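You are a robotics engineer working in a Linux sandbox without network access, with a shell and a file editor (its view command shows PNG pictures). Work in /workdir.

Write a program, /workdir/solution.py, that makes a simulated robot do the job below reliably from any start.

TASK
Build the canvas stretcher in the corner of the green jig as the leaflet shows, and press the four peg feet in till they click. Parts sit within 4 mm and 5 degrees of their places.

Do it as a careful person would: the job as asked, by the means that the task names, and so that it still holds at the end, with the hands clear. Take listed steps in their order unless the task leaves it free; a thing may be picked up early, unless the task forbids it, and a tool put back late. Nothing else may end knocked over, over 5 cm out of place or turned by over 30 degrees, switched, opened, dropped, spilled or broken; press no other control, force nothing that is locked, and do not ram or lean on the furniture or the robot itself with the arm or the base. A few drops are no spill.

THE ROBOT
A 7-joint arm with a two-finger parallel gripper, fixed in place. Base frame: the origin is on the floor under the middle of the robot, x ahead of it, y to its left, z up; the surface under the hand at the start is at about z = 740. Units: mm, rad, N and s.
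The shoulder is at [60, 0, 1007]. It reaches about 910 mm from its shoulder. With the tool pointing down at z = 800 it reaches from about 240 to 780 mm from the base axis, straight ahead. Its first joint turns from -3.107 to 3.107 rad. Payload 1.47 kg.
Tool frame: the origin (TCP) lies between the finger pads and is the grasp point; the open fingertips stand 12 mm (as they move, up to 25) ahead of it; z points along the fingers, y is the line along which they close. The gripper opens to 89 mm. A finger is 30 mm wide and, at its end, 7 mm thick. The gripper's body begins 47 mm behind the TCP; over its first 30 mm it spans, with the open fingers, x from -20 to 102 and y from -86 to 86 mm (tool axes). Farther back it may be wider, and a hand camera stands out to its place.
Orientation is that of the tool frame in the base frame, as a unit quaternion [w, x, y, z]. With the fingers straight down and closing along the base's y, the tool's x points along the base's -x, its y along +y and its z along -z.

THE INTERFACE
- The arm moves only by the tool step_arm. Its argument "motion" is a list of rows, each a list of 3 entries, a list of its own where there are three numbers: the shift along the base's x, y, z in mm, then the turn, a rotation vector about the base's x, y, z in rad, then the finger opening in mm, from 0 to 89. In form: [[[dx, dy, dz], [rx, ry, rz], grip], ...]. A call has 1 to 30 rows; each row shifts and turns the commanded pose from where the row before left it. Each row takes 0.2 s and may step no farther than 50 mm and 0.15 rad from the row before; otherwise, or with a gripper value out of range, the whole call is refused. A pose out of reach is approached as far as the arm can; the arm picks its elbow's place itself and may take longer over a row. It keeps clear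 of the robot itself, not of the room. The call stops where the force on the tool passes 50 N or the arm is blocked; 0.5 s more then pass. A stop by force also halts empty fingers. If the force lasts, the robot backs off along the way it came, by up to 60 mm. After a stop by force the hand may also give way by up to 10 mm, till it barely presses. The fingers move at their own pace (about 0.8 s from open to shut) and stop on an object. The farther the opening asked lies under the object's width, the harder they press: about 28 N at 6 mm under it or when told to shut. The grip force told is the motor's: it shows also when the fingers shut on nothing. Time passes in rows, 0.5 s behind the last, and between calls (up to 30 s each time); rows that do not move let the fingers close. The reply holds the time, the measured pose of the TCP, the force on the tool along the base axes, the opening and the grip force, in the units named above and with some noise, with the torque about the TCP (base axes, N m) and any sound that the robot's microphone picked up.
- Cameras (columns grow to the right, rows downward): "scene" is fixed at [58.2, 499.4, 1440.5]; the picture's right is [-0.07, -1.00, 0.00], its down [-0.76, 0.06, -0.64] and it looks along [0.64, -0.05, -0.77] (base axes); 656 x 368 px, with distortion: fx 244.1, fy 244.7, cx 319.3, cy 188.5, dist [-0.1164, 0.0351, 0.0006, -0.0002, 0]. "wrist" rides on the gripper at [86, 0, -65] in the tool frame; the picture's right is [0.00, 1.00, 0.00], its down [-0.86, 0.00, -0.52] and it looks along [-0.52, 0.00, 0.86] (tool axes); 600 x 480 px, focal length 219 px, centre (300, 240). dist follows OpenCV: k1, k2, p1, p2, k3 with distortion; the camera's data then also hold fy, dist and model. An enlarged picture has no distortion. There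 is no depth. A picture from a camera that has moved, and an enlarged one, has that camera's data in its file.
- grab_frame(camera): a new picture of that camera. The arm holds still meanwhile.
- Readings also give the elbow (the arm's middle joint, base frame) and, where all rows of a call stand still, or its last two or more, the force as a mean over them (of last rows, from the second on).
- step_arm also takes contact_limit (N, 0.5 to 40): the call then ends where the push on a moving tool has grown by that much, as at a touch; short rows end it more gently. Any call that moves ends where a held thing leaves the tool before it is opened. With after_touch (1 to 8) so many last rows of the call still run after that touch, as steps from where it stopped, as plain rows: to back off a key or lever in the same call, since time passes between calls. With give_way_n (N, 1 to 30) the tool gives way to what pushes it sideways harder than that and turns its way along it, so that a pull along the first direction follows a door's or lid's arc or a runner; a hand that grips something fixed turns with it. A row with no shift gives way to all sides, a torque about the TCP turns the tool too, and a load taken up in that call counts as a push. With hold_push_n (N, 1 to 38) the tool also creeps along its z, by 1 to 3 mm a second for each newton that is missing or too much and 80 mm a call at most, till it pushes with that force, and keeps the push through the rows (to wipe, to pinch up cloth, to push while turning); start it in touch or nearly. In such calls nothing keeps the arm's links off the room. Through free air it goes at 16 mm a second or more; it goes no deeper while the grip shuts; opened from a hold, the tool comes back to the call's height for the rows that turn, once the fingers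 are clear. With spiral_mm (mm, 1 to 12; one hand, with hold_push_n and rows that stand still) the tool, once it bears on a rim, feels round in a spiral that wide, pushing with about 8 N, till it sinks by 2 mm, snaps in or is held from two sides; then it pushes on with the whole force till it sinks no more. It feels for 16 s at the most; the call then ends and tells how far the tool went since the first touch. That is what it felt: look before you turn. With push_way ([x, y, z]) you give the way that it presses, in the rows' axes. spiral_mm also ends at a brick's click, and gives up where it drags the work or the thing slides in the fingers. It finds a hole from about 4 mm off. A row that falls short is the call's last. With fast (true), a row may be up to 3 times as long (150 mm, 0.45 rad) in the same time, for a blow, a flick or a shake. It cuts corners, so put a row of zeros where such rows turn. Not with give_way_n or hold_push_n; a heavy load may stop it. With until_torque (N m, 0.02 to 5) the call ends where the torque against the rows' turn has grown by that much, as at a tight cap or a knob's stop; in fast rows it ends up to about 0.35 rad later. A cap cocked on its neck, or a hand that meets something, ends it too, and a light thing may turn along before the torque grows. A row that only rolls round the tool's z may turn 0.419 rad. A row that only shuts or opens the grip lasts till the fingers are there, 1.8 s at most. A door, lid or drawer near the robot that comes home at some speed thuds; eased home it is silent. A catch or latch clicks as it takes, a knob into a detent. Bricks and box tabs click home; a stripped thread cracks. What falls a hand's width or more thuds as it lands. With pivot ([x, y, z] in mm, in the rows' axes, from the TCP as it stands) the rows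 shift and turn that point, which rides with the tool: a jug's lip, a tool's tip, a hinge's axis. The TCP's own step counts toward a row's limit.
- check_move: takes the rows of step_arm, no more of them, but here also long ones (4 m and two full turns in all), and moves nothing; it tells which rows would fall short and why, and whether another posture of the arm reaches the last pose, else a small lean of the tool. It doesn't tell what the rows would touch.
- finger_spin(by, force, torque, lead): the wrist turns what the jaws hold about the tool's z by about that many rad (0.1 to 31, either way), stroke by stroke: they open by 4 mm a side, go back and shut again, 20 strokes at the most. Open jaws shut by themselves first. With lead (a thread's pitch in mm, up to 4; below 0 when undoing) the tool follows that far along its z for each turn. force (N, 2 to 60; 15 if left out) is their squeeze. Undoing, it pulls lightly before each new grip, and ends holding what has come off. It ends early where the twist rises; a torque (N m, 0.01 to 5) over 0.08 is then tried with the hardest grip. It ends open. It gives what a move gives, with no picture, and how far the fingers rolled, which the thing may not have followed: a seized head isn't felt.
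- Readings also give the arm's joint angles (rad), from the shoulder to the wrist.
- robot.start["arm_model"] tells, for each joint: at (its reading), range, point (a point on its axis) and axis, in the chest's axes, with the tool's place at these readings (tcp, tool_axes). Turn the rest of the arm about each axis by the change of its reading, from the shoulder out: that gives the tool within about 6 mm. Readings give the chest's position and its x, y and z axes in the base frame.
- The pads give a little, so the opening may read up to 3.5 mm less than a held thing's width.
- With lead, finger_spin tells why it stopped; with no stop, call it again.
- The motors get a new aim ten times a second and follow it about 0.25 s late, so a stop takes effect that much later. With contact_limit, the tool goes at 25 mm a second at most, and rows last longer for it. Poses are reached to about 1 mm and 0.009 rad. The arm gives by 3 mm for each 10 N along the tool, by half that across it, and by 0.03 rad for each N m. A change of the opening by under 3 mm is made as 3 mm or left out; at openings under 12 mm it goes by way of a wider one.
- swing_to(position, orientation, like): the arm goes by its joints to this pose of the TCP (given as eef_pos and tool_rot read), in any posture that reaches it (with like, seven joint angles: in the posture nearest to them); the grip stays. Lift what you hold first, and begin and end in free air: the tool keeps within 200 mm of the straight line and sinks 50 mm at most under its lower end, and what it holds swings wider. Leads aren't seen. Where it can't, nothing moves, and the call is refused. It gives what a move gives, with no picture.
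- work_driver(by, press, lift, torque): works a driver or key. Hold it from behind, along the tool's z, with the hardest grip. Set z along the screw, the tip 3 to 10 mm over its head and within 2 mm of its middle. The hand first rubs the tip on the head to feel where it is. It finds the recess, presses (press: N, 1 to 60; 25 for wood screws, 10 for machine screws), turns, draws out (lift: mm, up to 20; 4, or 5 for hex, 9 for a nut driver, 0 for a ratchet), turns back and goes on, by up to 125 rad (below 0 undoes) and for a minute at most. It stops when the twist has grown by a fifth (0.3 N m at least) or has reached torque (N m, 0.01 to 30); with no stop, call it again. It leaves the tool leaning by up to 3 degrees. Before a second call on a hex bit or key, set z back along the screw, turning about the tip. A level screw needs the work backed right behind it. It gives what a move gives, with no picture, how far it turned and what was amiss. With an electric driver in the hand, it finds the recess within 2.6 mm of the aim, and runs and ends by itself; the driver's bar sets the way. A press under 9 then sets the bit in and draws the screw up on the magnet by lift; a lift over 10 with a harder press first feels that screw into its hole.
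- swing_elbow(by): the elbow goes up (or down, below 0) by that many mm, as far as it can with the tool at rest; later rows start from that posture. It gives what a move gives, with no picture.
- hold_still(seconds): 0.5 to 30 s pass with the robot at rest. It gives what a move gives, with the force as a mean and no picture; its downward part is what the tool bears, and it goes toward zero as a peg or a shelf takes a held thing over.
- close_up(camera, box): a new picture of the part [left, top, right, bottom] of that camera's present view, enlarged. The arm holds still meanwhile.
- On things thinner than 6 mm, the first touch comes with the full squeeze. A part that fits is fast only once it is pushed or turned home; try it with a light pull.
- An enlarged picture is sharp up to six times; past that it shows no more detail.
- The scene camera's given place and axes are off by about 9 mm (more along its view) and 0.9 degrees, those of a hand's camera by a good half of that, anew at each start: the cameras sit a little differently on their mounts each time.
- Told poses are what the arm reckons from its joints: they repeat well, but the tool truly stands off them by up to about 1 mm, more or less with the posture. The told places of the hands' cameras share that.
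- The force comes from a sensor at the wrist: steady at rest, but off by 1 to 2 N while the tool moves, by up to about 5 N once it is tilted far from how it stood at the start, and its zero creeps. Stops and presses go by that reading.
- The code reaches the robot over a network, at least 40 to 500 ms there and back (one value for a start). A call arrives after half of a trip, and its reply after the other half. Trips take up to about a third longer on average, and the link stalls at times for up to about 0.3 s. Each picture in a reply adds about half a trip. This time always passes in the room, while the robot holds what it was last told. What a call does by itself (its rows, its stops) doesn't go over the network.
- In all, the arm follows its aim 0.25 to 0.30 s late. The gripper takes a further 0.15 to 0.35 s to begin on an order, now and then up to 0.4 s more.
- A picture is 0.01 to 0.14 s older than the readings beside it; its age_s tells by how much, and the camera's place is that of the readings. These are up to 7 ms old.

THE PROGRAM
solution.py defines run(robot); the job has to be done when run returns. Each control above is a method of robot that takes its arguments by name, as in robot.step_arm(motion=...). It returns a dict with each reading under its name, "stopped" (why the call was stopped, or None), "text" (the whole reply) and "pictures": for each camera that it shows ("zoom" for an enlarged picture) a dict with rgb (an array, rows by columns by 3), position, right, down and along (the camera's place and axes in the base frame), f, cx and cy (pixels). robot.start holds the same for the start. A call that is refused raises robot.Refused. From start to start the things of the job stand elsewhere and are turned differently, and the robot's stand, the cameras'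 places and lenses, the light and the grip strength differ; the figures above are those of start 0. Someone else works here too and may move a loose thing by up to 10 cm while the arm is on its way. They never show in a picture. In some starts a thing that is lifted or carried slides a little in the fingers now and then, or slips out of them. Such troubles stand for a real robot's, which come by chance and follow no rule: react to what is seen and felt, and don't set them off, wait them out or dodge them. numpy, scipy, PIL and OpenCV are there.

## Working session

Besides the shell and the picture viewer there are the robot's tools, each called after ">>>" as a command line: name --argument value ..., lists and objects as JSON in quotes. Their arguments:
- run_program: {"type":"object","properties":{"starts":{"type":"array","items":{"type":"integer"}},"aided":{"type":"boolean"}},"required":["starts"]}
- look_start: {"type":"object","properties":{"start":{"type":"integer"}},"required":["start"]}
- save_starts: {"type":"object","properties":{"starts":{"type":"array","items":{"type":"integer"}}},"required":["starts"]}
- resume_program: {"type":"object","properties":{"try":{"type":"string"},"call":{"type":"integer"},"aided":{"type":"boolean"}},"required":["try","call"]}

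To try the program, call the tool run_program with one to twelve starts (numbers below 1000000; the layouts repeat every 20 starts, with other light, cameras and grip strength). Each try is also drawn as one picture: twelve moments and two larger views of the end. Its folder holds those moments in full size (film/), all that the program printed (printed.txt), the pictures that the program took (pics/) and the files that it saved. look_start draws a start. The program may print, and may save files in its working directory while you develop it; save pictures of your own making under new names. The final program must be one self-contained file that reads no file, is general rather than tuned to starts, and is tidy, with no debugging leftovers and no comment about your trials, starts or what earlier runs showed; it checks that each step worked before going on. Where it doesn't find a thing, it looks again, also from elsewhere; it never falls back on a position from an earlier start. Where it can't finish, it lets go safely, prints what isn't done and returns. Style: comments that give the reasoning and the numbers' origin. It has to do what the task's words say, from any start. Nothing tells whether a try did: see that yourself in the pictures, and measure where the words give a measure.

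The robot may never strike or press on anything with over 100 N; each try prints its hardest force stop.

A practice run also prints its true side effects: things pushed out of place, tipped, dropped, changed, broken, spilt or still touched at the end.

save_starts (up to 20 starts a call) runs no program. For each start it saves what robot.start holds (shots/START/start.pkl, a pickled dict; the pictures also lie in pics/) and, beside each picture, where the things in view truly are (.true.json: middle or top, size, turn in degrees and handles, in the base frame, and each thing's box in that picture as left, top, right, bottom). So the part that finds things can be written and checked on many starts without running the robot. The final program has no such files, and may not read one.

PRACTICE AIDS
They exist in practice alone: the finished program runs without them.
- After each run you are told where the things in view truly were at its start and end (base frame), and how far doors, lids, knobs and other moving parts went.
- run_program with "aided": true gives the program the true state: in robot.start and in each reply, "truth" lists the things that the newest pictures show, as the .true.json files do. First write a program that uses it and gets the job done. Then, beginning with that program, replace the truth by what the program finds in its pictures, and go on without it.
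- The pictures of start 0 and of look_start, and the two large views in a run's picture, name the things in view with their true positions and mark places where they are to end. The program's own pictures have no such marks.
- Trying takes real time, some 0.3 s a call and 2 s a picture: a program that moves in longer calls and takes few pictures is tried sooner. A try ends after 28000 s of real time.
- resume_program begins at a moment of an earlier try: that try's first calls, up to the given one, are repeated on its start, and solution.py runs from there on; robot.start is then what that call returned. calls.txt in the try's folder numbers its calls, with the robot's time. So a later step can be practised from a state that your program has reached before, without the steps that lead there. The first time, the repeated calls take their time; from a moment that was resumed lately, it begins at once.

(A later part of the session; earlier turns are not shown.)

>>> run_program --starts '[0]'

```text
start 0: the program crashed; ended at 558 s after 394 calls; force stops 0; side effects: none; picture: runs/011_start0/film.png
truly, at the start (base frame, mm): long bar middle [172.0, 597.0, 755.0], turned -131.0 degrees; long bar middle [271.0, 517.0, 755.0], turned -131.0 degrees; cross brace middle [207.0, 541.0, 755.0], turned -131.0 degrees; short bar middle [582.0, 209.0, 755.0], turned -135.0 degrees; short bar middle [553.0, 92.0, 755.0], turned -128.0 degrees; peg foot middle [559.0, -9.0, 749.0], turned 0.0 degrees; peg foot middle [654.0, 60.0, 755.0], turned 54.0 degrees; peg foot middle [716.0, 296.0, 749.0], turned -76.0 degrees; peg foot middle [771.0, 242.0, 749.0], turned -43.0 degrees; corner jig middle [421.0, 364.0, 754.0], turned -45.0 degrees; short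 bar board middle [626.0, 159.0, 749.0], turned -45.0 degrees
truly, at the end (base frame, mm): long bar middle [332.0, 292.0, 769.0], turned 136.0 degrees; long bar middle [491.0, 443.0, 769.0], turned -44.0 degrees; cross brace middle [431.0, 382.0, 769.0], turned -134.0 degrees; short bar middle [349.0, 459.0, 769.0], turned -136.0 degrees; short bar middle [505.0, 302.0, 769.0], turned 44.0 degrees; peg foot middle [559.0, -9.0, 749.0], turned 0.0 degrees; peg foot middle [653.0, 60.0, 755.0], turned 127.0 degrees; peg foot middle [716.0, 296.0, 749.0], turned -76.0 degrees; peg foot middle [771.0, 242.0, 749.0], turned -43.0 degrees; short bar board middle [626.0, 159.0, 749.0], turned -45.0 degrees; corner jig middle [418.0, 367.0, 754.0], turned -44.0 degrees
.  750. ] 178 tilt 83
   peg foot [656.4  63.8 756.2] -127 tilt 86
   short bar [581.2 208.5 755.8] 45 tilt 0
   short bar [552.4  92.4 756.4] 52 tilt 0
   long bar [242.5 506.9 756.9] 49 tilt 0
   cross brace [207.1 540.7 757.6] 49 tilt 0
   long bar [171.4 598.1 757.4] 49 tilt 0
bias [-0.88 -0.86  0.  ] yaw 0.3
long bar off [[13.07, -18.56], [13.07, -16.39]] jig [420.41 364.31 760.24] -45.15
{'l': 0.69}
long bar off [[1.47, -16.78], [1.47, -15.56]] jig [418.96 365.79 760.24] -44.81
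{'l': 0.62}
long bar off [[1.44, -17.89], [1.44, -17.24]] jig [419.18 366.13 760.24] -44.8
{'l': 0.69}
bias [ 1.5  -1.46 -0.  ] yaw -0.52
short bar off [[8.3, -48.58], [6.45, -48.57]] jig [417.5  367.26 760.24] -44.37
{'l': 0.69, 's': 0.99}
short bar off [[0.89, -46.09], [1.29, -46.09]] jig [417.9  367.55 760.24] -44.4
{'l': 0.65, 's': 0.68}
short bar off [[3.68, -5.63], [-0.13, -5.55]] jig [417.77 367.3  760.24] -44.42
{'l': 0.69, 's': 0.68}
bias [ 0.49 -0.53  0.  ] yaw 0.47
short bar off [[1.55, -49.48], [-0.63, -49.38]] jig [417.74 367.5  760.24] -44.43
{'l': 0.65, 's': 0.68}
short bar off [[1.5, -1.3], [0.2, -1.25]] jig [417.93 367.1  760.24] -44.4
{'l': 0.65, 's': 0.67}
short bar off [[2.38, -1.38], [-0.58, -1.3]] jig [417.68 367.4  760.24] -44.42
{'l': 0.72, 's': 0.67}
bias [ 0.86 -0.87 -0.  ] yaw 0.09
cross brace off [[-2.61, -24.27], [-2.96, -24.27]] jig [417.72 367.56 760.24] -44.42
{'l': 0.69, 's': 0.69, 'c': 0.69}
cross brace off [[-2.42, -0.86], [-0.43, -0.88]] jig [417.65 367.7  760.24] -44.41
{'l': 0.65, 's': 0.69, 'c': 0.69}
cross brace off [[-0.95, -0.79], [-1.07, -0.79]] jig [417.89 367.59 760.24] -44.42
{'l': 0.65, 's': 0.69, 'c': 0.69}
Traceback (most recent call last):
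  File "solution.py", line 1588, in run
    b.build_frame()
    ~~~~~~~~~~~~~^^
  File "solution.py", line 1539, in build_frame
    self.settle_bar(bar, place_of)
    ~~~~~~~~~~~~~~~^^^^^^^^^^^^^^^
  File "solution.py", line 1515, in settle_bar
    self.measure_work()
    ~~~~~~~~~~~~~~~~~^^
  File "solution.py", line 1210, in measure_work
    self._move_jig(self.find_jig([shot])[0])
                   ~~~~~~~~~~~~~^^^^^^^^
  File "solution.py", line 1152, in find_jig
    raise Trouble("the green jig is nowhere to be seen")
<run_path>.Trouble: the green jig is nowhere to be seen
```

```bash
cd /workdir && ls && ls parts runs && wc -l parts/*
```

```text
build.sh
dev.py
mont.py
off.py
parts
pics
py
runs
shots
solution.py
start0
tmp
parts:
1_geom.py
2_arm.py
3_things.py
4_vision.py
4_wood.py
4_x_pegs.py
4_y_fixtures.py
5_bench.py
6_hand.py
7_job.py
dev_collect.py
dev_log.py
dev_run.py
explore_lib.py

runs:
002_start1
003_start8
004_start8
005_start14
006_start14
007_start14
008_start0
008_start5
009_start0
009_start1
009_start2
009_start3
009_start4
009_start5
009_start6
009_start7
009_start8
009_start9
010_start10
010_start11
010_start12
010_start13
010_start14
010_start15
010_start16
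010_start17
010_start18
010_start19
011_start0
  151 parts/1_geom.py
  217 parts/2_arm.py
  136 parts/3_things.py
  217 parts/4_vision.py
  106 parts/4_wood.py
  103 parts/4_x_pegs.py
   70 parts/4_y_fixtures.py
  279 parts/5_bench.py
  181 parts/6_hand.py
   79 parts/7_job.py
   15 parts/dev_collect.py
   40 parts/dev_log.py
   15 parts/dev_run.py
   69 parts/explore_lib.py
 1678 total
```

```bash
cd /workdir && cat parts/1_geom.py parts/2_arm.py
```

```text
"""Build the canvas stretcher in the corner of the green jig and press its four peg feet in.

The leaflet's order is kept: a long bar into the corner, the two short bars, the cross brace,
the second long bar, the pegs. Every part is found with the wrist camera by fitting a model of
it to the pictures, is looked at again just before it is gripped, and is measured once it has
been let go. Units are mm, rad and N.
"""
import itertools

import cv2
import numpy as np
from scipy.ndimage import gaussian_filter1d, map_coordinates
from scipy.optimize import least_squares
from scipy.spatial.transform import Rotation

DEG = np.pi / 180
X, Y, Z = np.eye(3)


class Trouble(Exception):
    """A step did not work; the text says what was amiss."""


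class NoWay(Trouble):
    """The arm found no way to where it was to go."""


# ---------------------------------------------------------------------------------------------
# Poses and boxes
# ---------------------------------------------------------------------------------------------

def rot(turn):
    return cv2.Rodrigues(np.asarray(turn, float))[0]


def turn_between(start, end):
    """The rotation vector, in the base's axes, that takes one orientation to another."""
    return Rotation.from_matrix(end @ start.T).as_rotvec()


def length(vector):
    return float(np.linalg.norm(vector))


def unit(vectors):
    return vectors / np.maximum(np.linalg.norm(vectors, axis=-1, keepdims=True), 1e-9)


def wrap(angle):
    return (angle + np.pi) % (2 * np.pi) - np.pi


def bearing(vector):
    return float(np.arctan2(vector[1], vector[0]))


class Pose:
    """A frame: its origin p and its axes, the columns of R. Called on points, it maps them out."""

    def __init__(self, p, R=np.eye(3)):
        self.p, self.R = np.array(p, float), np.array(R, float)
        self.x, self.y, self.z = self.R.T

    def __call__(self, points):
        return np.asarray(points, float) @ self.R.T + self.p

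    def __matmul__(self, other):
        return Pose(self(other.p), self.R @ other.R)

    def local(self, points):
        return (np.asarray(points, float) - self.p) @ self.R

    def inverse(self):
        return Pose(-self.p @ self.R, self.R.T)

    def moved(self, shift, turn=(0, 0, 0)):
        """Shifted, and turned about its own origin, along the base's axes."""
        return Pose(self.p + shift, rot(turn) @ self.R)

    def at_height(self, z):
        return Pose([self.p[0], self.p[1], z], self.R)

    def towards(self, other, share):
        return self.moved(share * (other.p - self.p), share * turn_between(self.R, other.R))


def level(p, yaw=0.0):
    return Pose(p, rot(yaw * Z))


def along_axis(p, axis):
    """A frame whose x is the given axis and whose y is level."""
    x = unit(np.asarray(axis, float))
    y = unit(np.cross(Z, x)) if abs(x[2]) < 0.9999 else Y
    return Pose(p, np.column_stack([x, y, np.cross(x, y)]))


def boxes(pose, spans):
    """Boxes from spans (x0, x1, y0, y1, z0, z1) in a frame: rows of middle, 3 axes, half sizes."""
    spans = np.array(spans, float).reshape(-1, 3, 2)
    result = np.empty((len(spans), 5, 3))
    result[:, 0] = pose(spans.mean(2))
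    result[:, 1:4] = pose.R.T
    result[:, 4] = np.abs(spans[:, :, 1] - spans[:, :, 0]) / 2
    return result


def joined(box_sets):
    return np.concatenate([np.empty((0, 5, 3)), *box_sets])


def corners(box_set):
    signs = np.array(list(itertools.product((-1, 1), repeat=3)))
    return (box_set[:, None, 0] + (signs * box_set[:, None, 4]) @ box_set[:, 1:4]).reshape(-1, 3)


def gap(first, second, most=60.0):
    """The least gap between two sets of boxes by separating axes; below 0 where they overlap."""
    apart = first[:, None, 0] - second[None, :, 0]
    outside = np.abs(np.einsum("nmk,mak->nma", apart, second[:, 1:4])) - second[:, 4]
    i, j = np.nonzero(outside.max(2) - np.linalg.norm(first[:, 4], axis=1)[:, None] < most)
    if not len(i):
        return most
    a, b = first[i], second[j]
    across = np.cross(a[:, 1:4, None], b[:, None, 1:4]).reshape(-1, 9, 3)
    across[np.linalg.norm(across, axis=2) < 1e-4] = Z
    axes = np.concatenate([a[:, 1:4], b[:, 1:4], unit(across)], axis=1)
    free = np.abs(axes @ apart[i, j][:, :, None])
    for box in (a, b):
        free -= np.abs(axes @ box[:, 1:4].transpose(0, 2, 1)) @ box[:, 4, :, None]
    return min(most, float(free.max(1).min()))


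def blocked(eye, points, box_set, grow=0.0):
    """Which points cannot be seen from the eye because a box is in the way."""
    hidden = np.zeros(len(points), bool)
    for box in box_set:
        start = box[1:4] @ (eye - box[0])
        way = (points - eye) @ box[1:4].T
        way[np.abs(way) < 1e-9] = 1e-9
        one, other = (-box[4] - grow - start) / way, (box[4] + grow - start) / way
        enter, leave = np.minimum(one, other).max(1), np.maximum(one, other).min(1)
        hidden |= (enter < leave) & (enter < 1) & (leave > 0)
    return hidden


def inside(points, box_set):
    offsets = np.einsum("nmk,mak->nma", points[:, None] - box_set[None, :, 0], box_set[:, 1:4])
    return (np.abs(offsets) < box_set[:, 4]).all(2).any(1)


# ---------------------------------------------------------------------------------------------
# The hand and the arm
# ---------------------------------------------------------------------------------------------

OPEN = 89.0
PAD_HALF_WIDTH, PAD_THICKNESS = 15.0, 7.0
# The wrist camera in the tool frame (columns: right, down, along) and its picture, as specified.
CAMERA = Pose([86, 0, -65], np.array([[0, 1, 0], [-0.856, 0, -0.517], [-0.517, 0, 0.856]]).T)
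PICTURE_SIZE, FOCAL_LENGTH = np.array([600, 480]), 219.0
# The hand's outline in the tool frame, measured in side views of it: the body in two steps,
# the box on its back, then the camera's stalk and the camera.
HAND_BODY = [(-23, 29, -52, 52, -90, -47), (-38, 38, -52, 52, -185, -90), (-58, -30, -18, 18, -121, -82)]
HAND_CAMERA = [(30, 90, -7, 7, -128, -85), (73, 111, -15, 15, -102, -66)]


def tip(opening):
    """How far the fingertips stand ahead of the TCP: they swing on links. Measured by touch."""
    return float(np.interp(opening, [0, 22, 34, 44, 60, 89], [24.6, 25.4, 25.0, 24.0, 21.3, 12.5]))


def fingertip_spans(opening):
    """The two pads and the narrower plates behind them, which end 10 mm short of the tips."""
    half, end = opening / 2, tip(opening)
    return [span for side in (-1, 1) for span in (
        (-PAD_HALF_WIDTH, PAD_HALF_WIDTH, side * half, side * (half + PAD_THICKNESS), end - 40, end),
        (-10, 10, side * half, side * (half + 13.5), end - 48, end - 10))]


def link_spans(opening):
    """The links that carry the fingers; they bulge outward towards the body."""
    half, end = opening / 2, tip(opening)
    return [span for side in (-1, 1) for span in (
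        (-15, 15, side * min(half, 14), side * (half + 32), end - 75, end - 43),
        (-9, 9, side * 30, side * min(half + 53, 88), end - 100, end - 56))]


def hand_boxes(pose, opening):
    return boxes(pose, fingertip_spans(opening) + link_spans(opening) + HAND_BODY + HAND_CAMERA)


def aimed(heading, lean=0.0):
    """A tool orientation: the camera looks along the heading, and the fingers lean that way."""
    return rot(heading * Z) @ rot(-lean * Y) @ np.diag([-1.0, 1.0, -1.0])


def heading_of(pose):
    return bearing(np.cross(pose.y, Z))


class Arm:
    """The robot's controls, with a model of its joints to choose postures by."""

    def __init__(self, robot):
        self.robot = robot
        model, chest = robot.start["arm_model"], np.array(robot.start["chest position"])
        self.model_angles, self.ranges = np.array(model["at"]), np.array(model["range"])
        self.points, self.axes = np.array(model["point"]) + chest, unit(np.array(model["axis"]))
        self.model_tool = Pose(np.array(model["tcp"]) + chest, np.array(model["tool_axes"]).T)
        self.shoulder = self.points[0]
        self.reply = robot.start
        # Rows add to the commanded pose, which is not told, so it is kept track of here.
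        self.aim, self.opening = self.pose, OPEN

    @property
    def pose(self):
        w, x, y, z = self.reply["tool_rot"]
        return Pose(self.reply["eef_pos"], Rotation.from_quat([x, y, z, w]).as_matrix())

    @property
    def angles(self):
        return np.array(self.reply["joint angles"])

    @property
    def width(self):
        return self.reply["width"]

    def outward(self, point):
        """The level direction from the shoulder to a point."""
        return unit((point - self.shoulder) * [1, 1, 0])

    def forward(self, angles):
        """The tool's pose, and a point and the axis of each joint, at these joint angles."""
        R, shift = np.eye(3), np.zeros(3)
        points, axes = np.empty((7, 3)), np.empty((7, 3))
        for i, turn in enumerate(angles - self.model_angles):
            points[i], axes[i] = R @ self.points[i] + shift, R @ self.axes[i]
            R = R @ rot(turn * self.axes[i])
            shift = points[i] - R @ self.points[i]
        return Pose(shift, R) @ self.model_tool, points, axes

    def solve(self, goal, seed):
        """Joint angles for a pose by damped Newton steps. Joint 3, the elbow's swing, stays put."""
        angles, free = np.array(seed, float), [0, 1, 3, 4, 5, 6]
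        for _ in range(40):
            tool, points, axes = self.forward(angles)
            # 300 mm, about a link's length, count as much as a radian.
            error = np.r_[(goal.p - tool.p) / 300, turn_between(tool.R, goal.R)]
            if np.abs(error).max() < 2e-3:
                return wrap(angles)
            jacobian = np.vstack([np.cross(axes, tool.p - points).T / 300, axes.T])[:, free]
            step = jacobian.T @ np.linalg.solve(jacobian @ jacobian.T + 2e-3 * np.eye(6), error)
            angles[free] += step * min(1.0, 0.5 / np.abs(step).max())
        return None

    def strain(self, angles):
        """How awkward a posture is; infinite where it leaves no room for the small moves."""
        if angles is None:
            return np.inf
        room = np.minimum(angles - self.ranges[:, 0], self.ranges[:, 1] - angles)
        # By the arm model the elbow is straight at 0.4 rad of joint 4, and the wrist at 0 of joint 6.
        if room.min() < 0.15 or angles[3] < 0.55:
            return np.inf
        return float(2 * np.maximum(0.6 - room, 0).sum() + abs(angles[2]) + 0.15 * abs(angles[4])
                     + 2 * max(1.0 - angles[3], 0) + 2 * max(0.4 - abs(angles[5]), 0) + 0.3 * (angles[5] < 0))

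    def postures(self, goal):
        """The postures that reach a pose, the easiest first; the elbow swings out only if it must."""
        azimuth, found = bearing(self.outward(goal.p)), []
        for swings in ((0.0,), (-0.7, 0.7)):
            for swing, (roll, bend) in itertools.product(swings, ((0, 1.0), (-1.5, 1.2), (1.5, 1.2), (0, -0.8))):
                angles = self.solve(goal, [azimuth, 0.3, swing, 1.8, roll, bend, 0.0])
                if np.isfinite(self.strain(angles)) and all(length(angles - other) > 0.1 for other in found):
                    found.append(angles)
            if found:
                break
        return sorted(found, key=self.strain)

    def track(self, path, angles):
        """The postures along a path, or None where the joints would have to jump or run out."""
        postures = []
        for pose in path:
            before, angles = angles, self.solve(pose, angles)
            if not np.isfinite(self.strain(angles)) or np.abs(angles - before).max() > 0.6:
                return None
            postures.append(angles)
        return postures

    def link_boxes(self, angles):
        """The wrist and the forearm as boxes: their housings are about 90 mm thick."""
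        tool, points, _ = self.forward(angles)
        chain = [tool([0, 0, -185]), tool([0, 0, -250]), points[5], points[3]]
        return joined(boxes(along_axis(a, b - a), [(-back, length(b - a) + 40, -45, 45, -45, 45)])
                      for a, b, back in zip(chain, chain[1:], (0, 40, 40)))

    def _rows(self, path, opening):
        return [[(b.p - a.p).tolist(), turn_between(a.R, b.R).tolist(), float(opening)]
                for a, b in zip([self.aim] + path, path)]

    def line(self, goal, step=40.0, start=None):
        """Poses along the straight way to a goal, within a row's limits of 50 mm and 0.15 rad."""
        start = start or self.aim
        count = int(np.ceil(max(length(goal.p - start.p) / step, length(turn_between(start.R, goal.R)) / 0.13, 1)))
        return [start.towards(goal, (i + 1) / count) for i in range(count)]

    def can_follow(self, path):
        """Asks the robot whether it could follow a path; it takes 30 rows, but long ones."""
        keep = np.unique(np.linspace(0, len(path) - 1, 30).round().astype(int))
        reply = self.robot.check_move(motion=self._rows([path[i] for i in keep], self.opening))
        return "would fall short" not in reply

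    def follow(self, path, touch=None):
        """Follows a path. Returns True if it ended early at a touch of that many newtons."""
        limit = {} if touch is None else {"contact_limit": float(touch)}
        for first in range(0, len(path), 30):
            part, start = path[first:first + 30], self.aim
            self.reply = self.robot.step_arm(motion=self._rows(part, self.opening), **limit)
            stopped = self.reply["stopped"] or self.reply.get("out of reach, approached as far as the arm can")
            if not stopped:
                self.aim = part[-1]
            elif "as much as was asked" in stopped:
                # The commanded pose is then on the rows' line, level with where the tool got to.
                way = part[-1].p - start.p
                self.aim = start.towards(part[-1], (self.pose.p - start.p) @ way / max(way @ way, 1e-9))
                return True
            else:
                self.aim = self.pose
                raise Trouble(stopped)
        return False

    def move(self, goal, step=40.0, touch=None):
        return self.follow(self.line(goal, step), touch)

    def shift(self, by, step=40.0, touch=None):
        return self.move(self.aim.moved(by), step, touch)

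    def settle(self, goal, within=0.3):
        """Friction in the joints leaves the tool up to 1 mm off; this takes the rest out."""
        for _ in range(4):
            off, turn = goal.p - self.pose.p, turn_between(self.pose.R, goal.R)
            if length(off) < within and length(turn) < within / 50:
                break
            self.move(self.aim.moved(0.8 * off, 0.8 * turn))

    def swing(self, goal, posture, splits=2):
        """Goes by the joints. A swing that the robot refuses is tried again in halves."""
        x, y, z, w = Rotation.from_matrix(goal.R).as_quat().tolist()
        try:
            self.reply = self.robot.swing_to(position=goal.p.tolist(), orientation=[w, x, y, z], like=posture.tolist())
        except self.robot.Refused as refusal:
            if not splits:
                raise NoWay(str(refusal)) from None
            halfway = (self.angles + posture) / 2
            self.swing(self.forward(halfway)[0], halfway, splits - 1)
            self.swing(goal, posture, splits - 1)
            return
        self.aim = self.pose
        if self.reply["stopped"]:
            raise Trouble(self.reply["stopped"])

    def grip(self, opening):
        """Opens or shuts the fingers and returns the width that they come to."""
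        if abs(opening - self.opening) > 0.5:
            self.opening = opening
            self.follow([self.aim])
        return self.width
```

```bash
cd /workdir && cat parts/3_things.py parts/4_vision.py
```

```text
# ---------------------------------------------------------------------------------------------
# The things of the job. Sizes were measured in enlarged, rectified pictures.
# ---------------------------------------------------------------------------------------------

TABLE_GUESS = 740.0     # as specified; a touch on the jig tells the true height

# The jig's frame lies in the middle of its plate's top: x along the long fence, away from the
# corner, and y towards the long fence. "Left" is the short fence's side, "far" the long fence's.
PLATE, FENCE = 20.0, 8.0
JIG_PLATE = (-150, 150, -140, 140, -PLATE, 0)
JIG_FENCES = [(-150, 150, 123, 140, 0, FENCE), (-150, -133, 41, 123, 0, FENCE)]
BOARD, RACK = 6.0, 19.0     # tops of the blue boards and of the brown peg rack, over the table
LEAFLET_WIDTH, LEAFLET_HEIGHT, LEAFLET_LEAN = 420.0, 297.0, 27 * DEG     # an A3 sheet on a stand

JIG_COLOUR = np.array([85.0, 120.0, 103.0])     # the plate's red, green and blue under a plain light

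# Colour weights that fall from inside to outside across each sort of edge.
WOOD_EDGE, GREEN_EDGE = np.array([0.9, 0.3, -0.2]), np.array([-1.0, 1.0, 0.0])
FENCE_ON_GREEN, FENCE_ON_TABLE = np.array([1.0, -1.0, 0.0]), np.array([0.2, -1.0, -0.2])


class Edges:
    """Points on the edges of a model, each with the way along its edge and the way out."""

    def __init__(self, *rows):
        self.rows = np.concatenate(rows)
        self.points, self.along, self.out, self.colour = self.rows[:, :12].reshape(-1, 4, 3).transpose(1, 0, 2)
        self.group = self.rows[:, 12].astype(int)

    def only(self, keep):
        return Edges(self.rows[keep])


def edge(start, end, out, colour, group, spacing=4.0):
    """Rows for Edges along a line. The last 2 mm are left out: corners are blurred round."""
    start, end = np.array(start, float), np.array(end, float)
    along = unit(end - start)
    places = np.linspace(2, length(end - start) - 2, max(int(length(end - start) / spacing), 4))
    return np.array([[*(start + place * along), *along, *out, *colour, group] for place in places])


def rim(middle, radius, group):
    """Rows for Edges round a hole in a face that looks along z."""
    ways = [rot(angle * Z) @ X for angle in np.arange(0, 360, 20) * DEG]
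    return np.array([[*(middle + radius * way), *np.cross(Z, way), *-way, *WOOD_EDGE, group] for way in ways])


# Only top edges that stand out against the table or the plate when seen from over the jig.
JIG_EDGES = Edges(
    edge((-150, -140, 0), (150, -140, 0), -Y, GREEN_EDGE, 0, 6),
    edge((150, -140, 0), (150, 115, 0), X, GREEN_EDGE, 1, 6),
    edge((-150, -140, 0), (-150, 33, 0), -X, GREEN_EDGE, 2, 6),
    edge((-150, 140, FENCE), (150, 140, FENCE), Y, FENCE_ON_TABLE, 3, 6),
    edge((-150, 41, FENCE), (-150, 140, FENCE), -X, FENCE_ON_TABLE, 4, 6))

THICK, HOLE_RADIUS = 18.0, 3.35


class BarKind:
    """A sort of bar. Its frame: x along it, y across it, z out of its broad face."""

    def __init__(self, name, overall, body, width, hole=None):
        self.name, self.width, self.hole = name, width, hole
        self.half, self.half_body = overall / 2, body / 2
        self.spans = [(-self.half_body, self.half_body, -width / 2, width / 2, -THICK / 2, THICK / 2)]
        if body < overall:      # the tenons are a third as thick as the bar
            self.spans.append((-self.half, self.half, -width / 2, width / 2, -3, 3))
        self.hole_height = self.spans[-1][5]
        self.flat, self.on_edge = self._edges(Y, Z), self._edges(Z, Y)

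    def _edges(self, across, up):
        """The outline of the face that is up. Groups: 0 and 1 the sides, 2 and 3 the ends, 4 and 5 the holes."""
        body, tenon = np.array(self.spans[0][1::2]), np.array(self.spans[-1][1::2])
        rows = []
        for group, side in enumerate((-1, 1)):
            rim_of_body = body * (side * across + up)
            rows.append(edge(rim_of_body - body * X, rim_of_body + body * X, side * across, WOOD_EDGE, group))
            # Tenons taper over their last 5 mm, by 2 mm on each face.
            end = side * tenon * X + (tenon - 2 * (len(self.spans) - 1)) * up
            half_end = np.maximum(tenon - 1, 3) * across
            rows.append(edge(end - half_end, end + half_end, side * X, WOOD_EDGE, 2 + group, 2.5))
            if self.half - self.half_body > 20:
                rim_of_tenon = tenon * (side * across + up)
                rows += [edge(rim_of_tenon + way * (self.half_body + 3) * X, rim_of_tenon + way * (self.half - 4) * X,
                              side * across, WOOD_EDGE, group) for way in (-1, 1)]
            if self.hole and up is Z:
                rows.append(rim(np.array([side * self.hole, 0, self.hole_height]), HOLE_RADIUS, 4 + group))
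        return Edges(*rows)


LONG = BarKind("long bar", overall=254, body=254, width=34, hole=110)
SHORT = BarKind("short bar", overall=203, body=135.5, width=34, hole=85)
BRACE = BarKind("cross brace", overall=157, body=135.5, width=24)


class Bar:
    """A bar where it was last seen. Its z points up, or its y where it stands on its edge."""

    def __init__(self, kind, pose, on_edge=False):
        self.kind, self.pose, self.on_edge = kind, pose, on_edge
        self.name = kind.name
        self.edges = kind.on_edge if on_edge else kind.flat

    def boxes(self, pose=None):
        return boxes(pose or self.pose, self.kind.spans)

    def take_pose(self, pose):
        """Takes a measured pose. A fit's roll is good to 5 degrees, so a smaller one is taken as none."""
        flat = along_axis(pose.p, pose.x).R @ rot(self.on_edge * np.pi / 2 * X)
        self.pose = Pose(pose.p, flat) if length(turn_between(flat, pose.R)) < 7 * DEG else pose


# A peg's frame: x from its head to its pin, the origin midway along its body. Rows: x, radius.
PEG_PROFILE = np.array([(-13.5, 8.4), (-12.9, 9.0), (-9.6, 9.0), (-6.4, 6.95), (5.7, 6.95), (9.0, 9.5), (13.5, 9.5),
                        (13.5, 2.95), (23.0, 2.95), (24.5, 1.6)])
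PEG_HEAD, PEG_SEAT, PEG_POINT, PEG_RADIUS = -13.5, 13.5, 24.5, 9.5


class Peg:
    """A peg foot where it was last seen."""

    name = "peg foot"

    def __init__(self, pose):
        self.pose = pose

    def boxes(self, pose=None):
        return boxes(pose or self.pose, [(PEG_HEAD, PEG_SEAT, -9.5, 9.5, -9.5, 9.5), (PEG_SEAT, PEG_POINT, -3, 3, -3, 3)])

    def take_pose(self, pose):
        self.pose = pose


PART_COUNTS = {LONG.name: 2, SHORT.name: 2, BRACE.name: 1, Peg.name: 4}


# ---------------------------------------------------------------------------------------------
# Pictures
# ---------------------------------------------------------------------------------------------

# Ways in which a pose may change, as rows of a shift and a turn along the base's axes.
ANY_WAY = np.eye(6)
LEVEL_WAYS = ANY_WAY[[0, 1, 5]]


def nudged(pose, ways, amounts):
    """A pose changed in these ways. Turns count in hundredths of a radian: a millimetre at a bar's end."""
    change = amounts @ ways
    return pose.moved(change[:3], change[3:] / 100)


class Shot:
    """A picture with its camera. The mount is the error of the camera's told place, in its own axes."""

    def __init__(self, picture, mount=np.zeros(6), hand=None, gains=np.ones(3)):
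        self.rgb = (picture["rgb"] * gains).astype(np.float32)
        self.told = Pose(picture["position"], np.column_stack([picture[k] for k in ("right", "down", "along")]))
        self.focal = np.array([picture["f"], picture.get("fy", picture["f"])])
        self.centre = np.array([picture["cx"], picture["cy"]]) - 0.5    # pixels count from their middles
        self.radial = picture["dist"][:2] if "dist" in picture else None
        self.hand = joined([]) if hand is None else hand
        self.remount(mount)

    def remount(self, mount):
        self.place(self.told @ nudged(Pose([0, 0, 0]), ANY_WAY, mount))

    def place(self, camera):
        self.camera, self.eye = camera, camera.p

    def project(self, points):
        local = self.camera.local(points)
        flat = local[..., :2] / np.maximum(local[..., 2:], 1.0)
        if self.radial is not None:
            square = np.minimum((flat ** 2).sum(-1, keepdims=True), 3.0)
            flat = flat * (1 + self.radial[0] * square + self.radial[1] * square ** 2)
        return flat * self.focal + self.centre

    def scale(self, points):
        """Pixels to the millimetre at these points."""
        return self.focal[0] / np.maximum(self.camera.local(points)[..., 2], 1.0)

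    def rays(self, pixels):
        flat = (np.asarray(pixels, float) - self.centre) / self.focal
        return unit(np.concatenate([flat, np.ones_like(flat[..., :1])], -1)) @ self.camera.R.T

    def on_plane(self, pixels, z):
        rays = self.rays(pixels)
        return self.eye + rays * (z - self.eye[2]) / np.minimum(rays[..., 2:], -0.05)

    def sample(self, pixels, image=None):
        """The picture, or a map of its size, at a grid of pixels."""
        pixels = np.clip(pixels, -9, 9999).astype(np.float32)
        return cv2.remap(self.rgb if image is None else image, pixels, None, cv2.INTER_LINEAR, borderMode=cv2.BORDER_REPLICATE)

    def sees(self, points, border=3, grow=3.0):
        """Which points lie in the picture and not behind the hand."""
        pixels = self.project(points)
        within = ((pixels > border) & (pixels < np.array(self.rgb.shape[1::-1]) - 1 - border)).all(-1)
        return within & ~blocked(self.eye, points, self.hand, grow)


class Plan:
    """A picture redrawn as a map of a level plane: x runs along the columns, y along the rows."""

    def __init__(self, shot, frame, span, cell):
        self.shot, self.frame, self.cell, self.origin = shot, frame, cell, np.array([span[0], span[2]])
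        grid = np.stack(np.meshgrid(np.arange((span[1] - span[0]) // cell), np.arange((span[3] - span[2]) // cell)), -1)
        points = self.place(grid)
        self.rgb = shot.sample(shot.project(points))
        # What the hand hides is worked out for every third cell only, to save time.
        seen = shot.sees(points[::3, ::3].reshape(-1, 3), grow=6.0).reshape(points[::3, ::3].shape[:2])
        self.seen = np.kron(seen, np.ones((3, 3), bool))[:grid.shape[0], :grid.shape[1]]

    def place(self, cells):
        flat = self.origin + np.asarray(cells, float) * self.cell
        return self.frame(np.concatenate([flat, np.zeros_like(flat[..., :1])], -1))


def tints(rgb, blur=1.0):
    """Red over green, blue over green, and green, as logarithms: shade leaves the first two alone."""
    logs = np.log(cv2.GaussianBlur(rgb, (0, 0), blur) + 4)
    return np.stack([logs[..., 0] - logs[..., 1], logs[..., 2] - logs[..., 1], logs[..., 1]], -1)


def is_green(tint):
    """The jig's green. The sum of the two tints is the same under a warm or a cold light."""
    return (tint[..., 0] + tint[..., 1] < -0.33) & (tint[..., 0] < -0.08) & (tint[..., 2] > np.log(35))


def patches(mask, least, opening=3, closing=1):
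    """The outlines of a mask's patches of at least so many cells, the largest first."""
    mask = cv2.morphologyEx(mask.astype(np.uint8), cv2.MORPH_OPEN, np.ones((opening, opening), np.uint8))
    mask = cv2.morphologyEx(mask, cv2.MORPH_CLOSE, np.ones((closing, closing), np.uint8))
    outlines = cv2.findContours(mask, cv2.RETR_EXTERNAL, cv2.CHAIN_APPROX_NONE)[0]
    return sorted((o[:, 0] for o in outlines if cv2.contourArea(o) >= least), key=cv2.contourArea, reverse=True)


def rectangle(points):
    """The least rectangle round level points: its frame and its half sizes."""
    middle, size, angle = cv2.minAreaRect(points[:, :2].astype(np.float32))
    return level([*middle, points[0, 2]], angle * DEG), np.array(size) / 2


class Matches:
    """For each visible point of a model's edges, the picture's edge nearest across it."""

    def __init__(self, shot, edges, pose, reach, cover):
        points = pose(edges.points)
        visible = shot.sees(points, border=5) & ~blocked(shot.eye, points, cover, -0.3)
        self.shot, self.edges, points = shot, edges.only(visible), points[visible]
        self.pixels = shot.project(points)
        along = unit(shot.project(points + self.edges.along @ pose.R.T) - self.pixels)
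        self.normals = along[:, ::-1] * [1, -1]
        outward = shot.project(points + self.edges.out @ pose.R.T) - self.pixels
        self.normals *= np.sign((self.normals * outward).sum(1))[:, None]
        self.scale = shot.scale(points)
        self.contrast = np.zeros(len(points))
        if len(points):
            self._search(along, reach)

    def _search(self, along, reach):
        # The reach covers 12 samples either way, half a pixel apart at the least.
        stride = np.maximum(reach * self.scale / 12, 0.5)[:, None]
        steps = np.arange(-18, 19)
        line = self.pixels[:, None] + (steps * stride)[..., None] * self.normals[:, None]
        colours = sum(self.shot.sample(line + shift * along[:, None]) for shift in (-1.2, 0, 1.2)) / 3
        signal = (colours * self.edges.colour[:, None]).sum(2)
        sigma = max(1.0, 1.0 / np.median(stride))
        fall = -gaussian_filter1d(signal, sigma, axis=1, order=1) * sigma * 2.5
        fall /= gaussian_filter1d(colours.max(2), 3 * sigma, axis=1) + 25
        # Of several edges the nearer is preferred, and a strong one does not win by strength alone.
        peak = (fall >= np.roll(fall, 1, 1)) & (fall > np.roll(fall, -1, 1)) & (np.abs(steps) <= 14)
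        best = np.argmax(peak * np.sqrt(np.clip(fall, 0, 0.3)) * np.exp(-(steps / 14.0) ** 2), axis=1).clip(1, 35)
        before, at, after = (fall[np.arange(len(fall)), best + k] for k in (-1, 0, 1))
        offset = steps[best] + np.clip(0.5 * (before - after) / np.minimum(before - 2 * at + after, -1e-9), -1, 1)
        self.pixels = self.pixels + offset[:, None] * stride * self.normals
        self.contrast = at * peak.any(1)

    def misses(self, pose):
        """How far, in mm, the model's edges lie off the matched ones."""
        return ((self.shot.project(pose(self.edges.points)) - self.pixels) * self.normals).sum(1) / self.scale

    def weighted(self, pose):
        # Grain and the table's stripes give contrasts of about 0.03; real edges have 0.06 and more.
        return self.misses(pose) * np.clip((self.contrast - 0.03) / 0.08, 0, 1)


def fit_edges(shots, edges, pose, cover, ways=ANY_WAY, reaches=(7, 4, 2, 1.2)):
    """Pulls a model onto the pictures. cover(pose) gives the boxes that may hide its edges.

    Returns the pose, and for each group of edges in view the share of it that was found.
    """
    for reach in reaches:
        found = [Matches(shot, edges, pose, reach, cover(pose)) for shot in shots]

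        def misses(amounts, found=found, pose=pose):
            trial = nudged(pose, ways, amounts)
            # The small last term keeps a way that the pictures say nothing about where it is.
            return np.concatenate([matches.weighted(trial) for matches in found] + [0.03 * amounts])

        best = least_squares(misses, np.zeros(len(ways)), loss="cauchy", f_scale=reach / 4, max_nfev=8, xtol=1e-3)
        pose = nudged(pose, ways, best.x)
    groups = np.concatenate([matches.edges.group for matches in found])
    good = np.concatenate([(np.abs(m.misses(pose)) < 0.8 + 0.9 / m.scale) & (m.contrast > 0.045) for m in found])
    return pose, {g: float(good[groups == g].mean()) for g in np.unique(groups) if (groups == g).sum() >= 4}


def spot_jig(shots, top):
    """The frame and half sizes of the largest green patch within the arm's reach, or None."""
    plans = [Plan(shot, level([0, 0, top]), (-700, 1000, -1000, 1000), 3.0) for shot in shots]
    green = np.any([is_green(tints(plan.rgb)) & plan.seen for plan in plans], axis=0)
    found = patches(green, 300 * 280 / 3 / 3.0 ** 2)    # a third of the plate is enough
    return rectangle(plans[0].place(found[0])) if found else None


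def orient_jig(shot, patch):
    """The jig's rough pose from its green patch: the way round that puts the fences on brown."""
    tint = tints(shot.rgb)
    fences = np.array([[(x, 131.5, FENCE) for x in range(-140, 141, 20)] + [(-141.5, y, FENCE) for y in range(50, 121, 10)]])
    # The fence hides 17 mm of the plate's far side, so the patch lies 8.5 mm off the middle.
    trials = [patch @ level([0, 0, 0], quarter * np.pi / 2) @ level([0, 8.5, 0]) for quarter in range(4)]
    return max(trials, key=lambda pose: np.median(shot.sample(shot.project(pose(fences)), tint)[..., 0]))


def colour_gains(shots, jig):
    """Gains that give the jig's plate a set colour, and with it all other things, whatever the light."""
    points = jig([(x, y, 0) for x in range(-120, 121, 20) for y in range(-120, 101, 20)])
    colours = [shot.sample(shot.project(points)[None])[0][shot.sees(points)] for shot in shots]
    return JIG_COLOUR / np.median(np.concatenate(colours), axis=0)


def calibrate(shots, jig, mount, reaches):
    """The camera's mount error and the jig's pose, from pictures of the jig taken all round.

    An error of the mount goes with the hand while the jig stays, which tells the two apart.
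    """
    for reach in reaches:
        for shot in shots:
            shot.remount(mount)
        found = [Matches(shot, JIG_EDGES, jig, reach, joined([])) for shot in shots]

        def misses(values, found=found, jig=jig):
            for shot in shots:
                shot.remount(values[:6])
            trial = nudged(jig, LEVEL_WAYS, values[6:])
            return np.concatenate([matches.weighted(trial) for matches in found] + [0.02 * values])

        best = least_squares(misses, np.r_[mount, 0, 0, 0], loss="soft_l1", f_scale=reach / 6, max_nfev=10).x
        error = float(np.median(np.abs(misses(best))))
        mount, jig = best[:6], nudged(jig, LEVEL_WAYS, best[6:])
    return mount, jig, error
```

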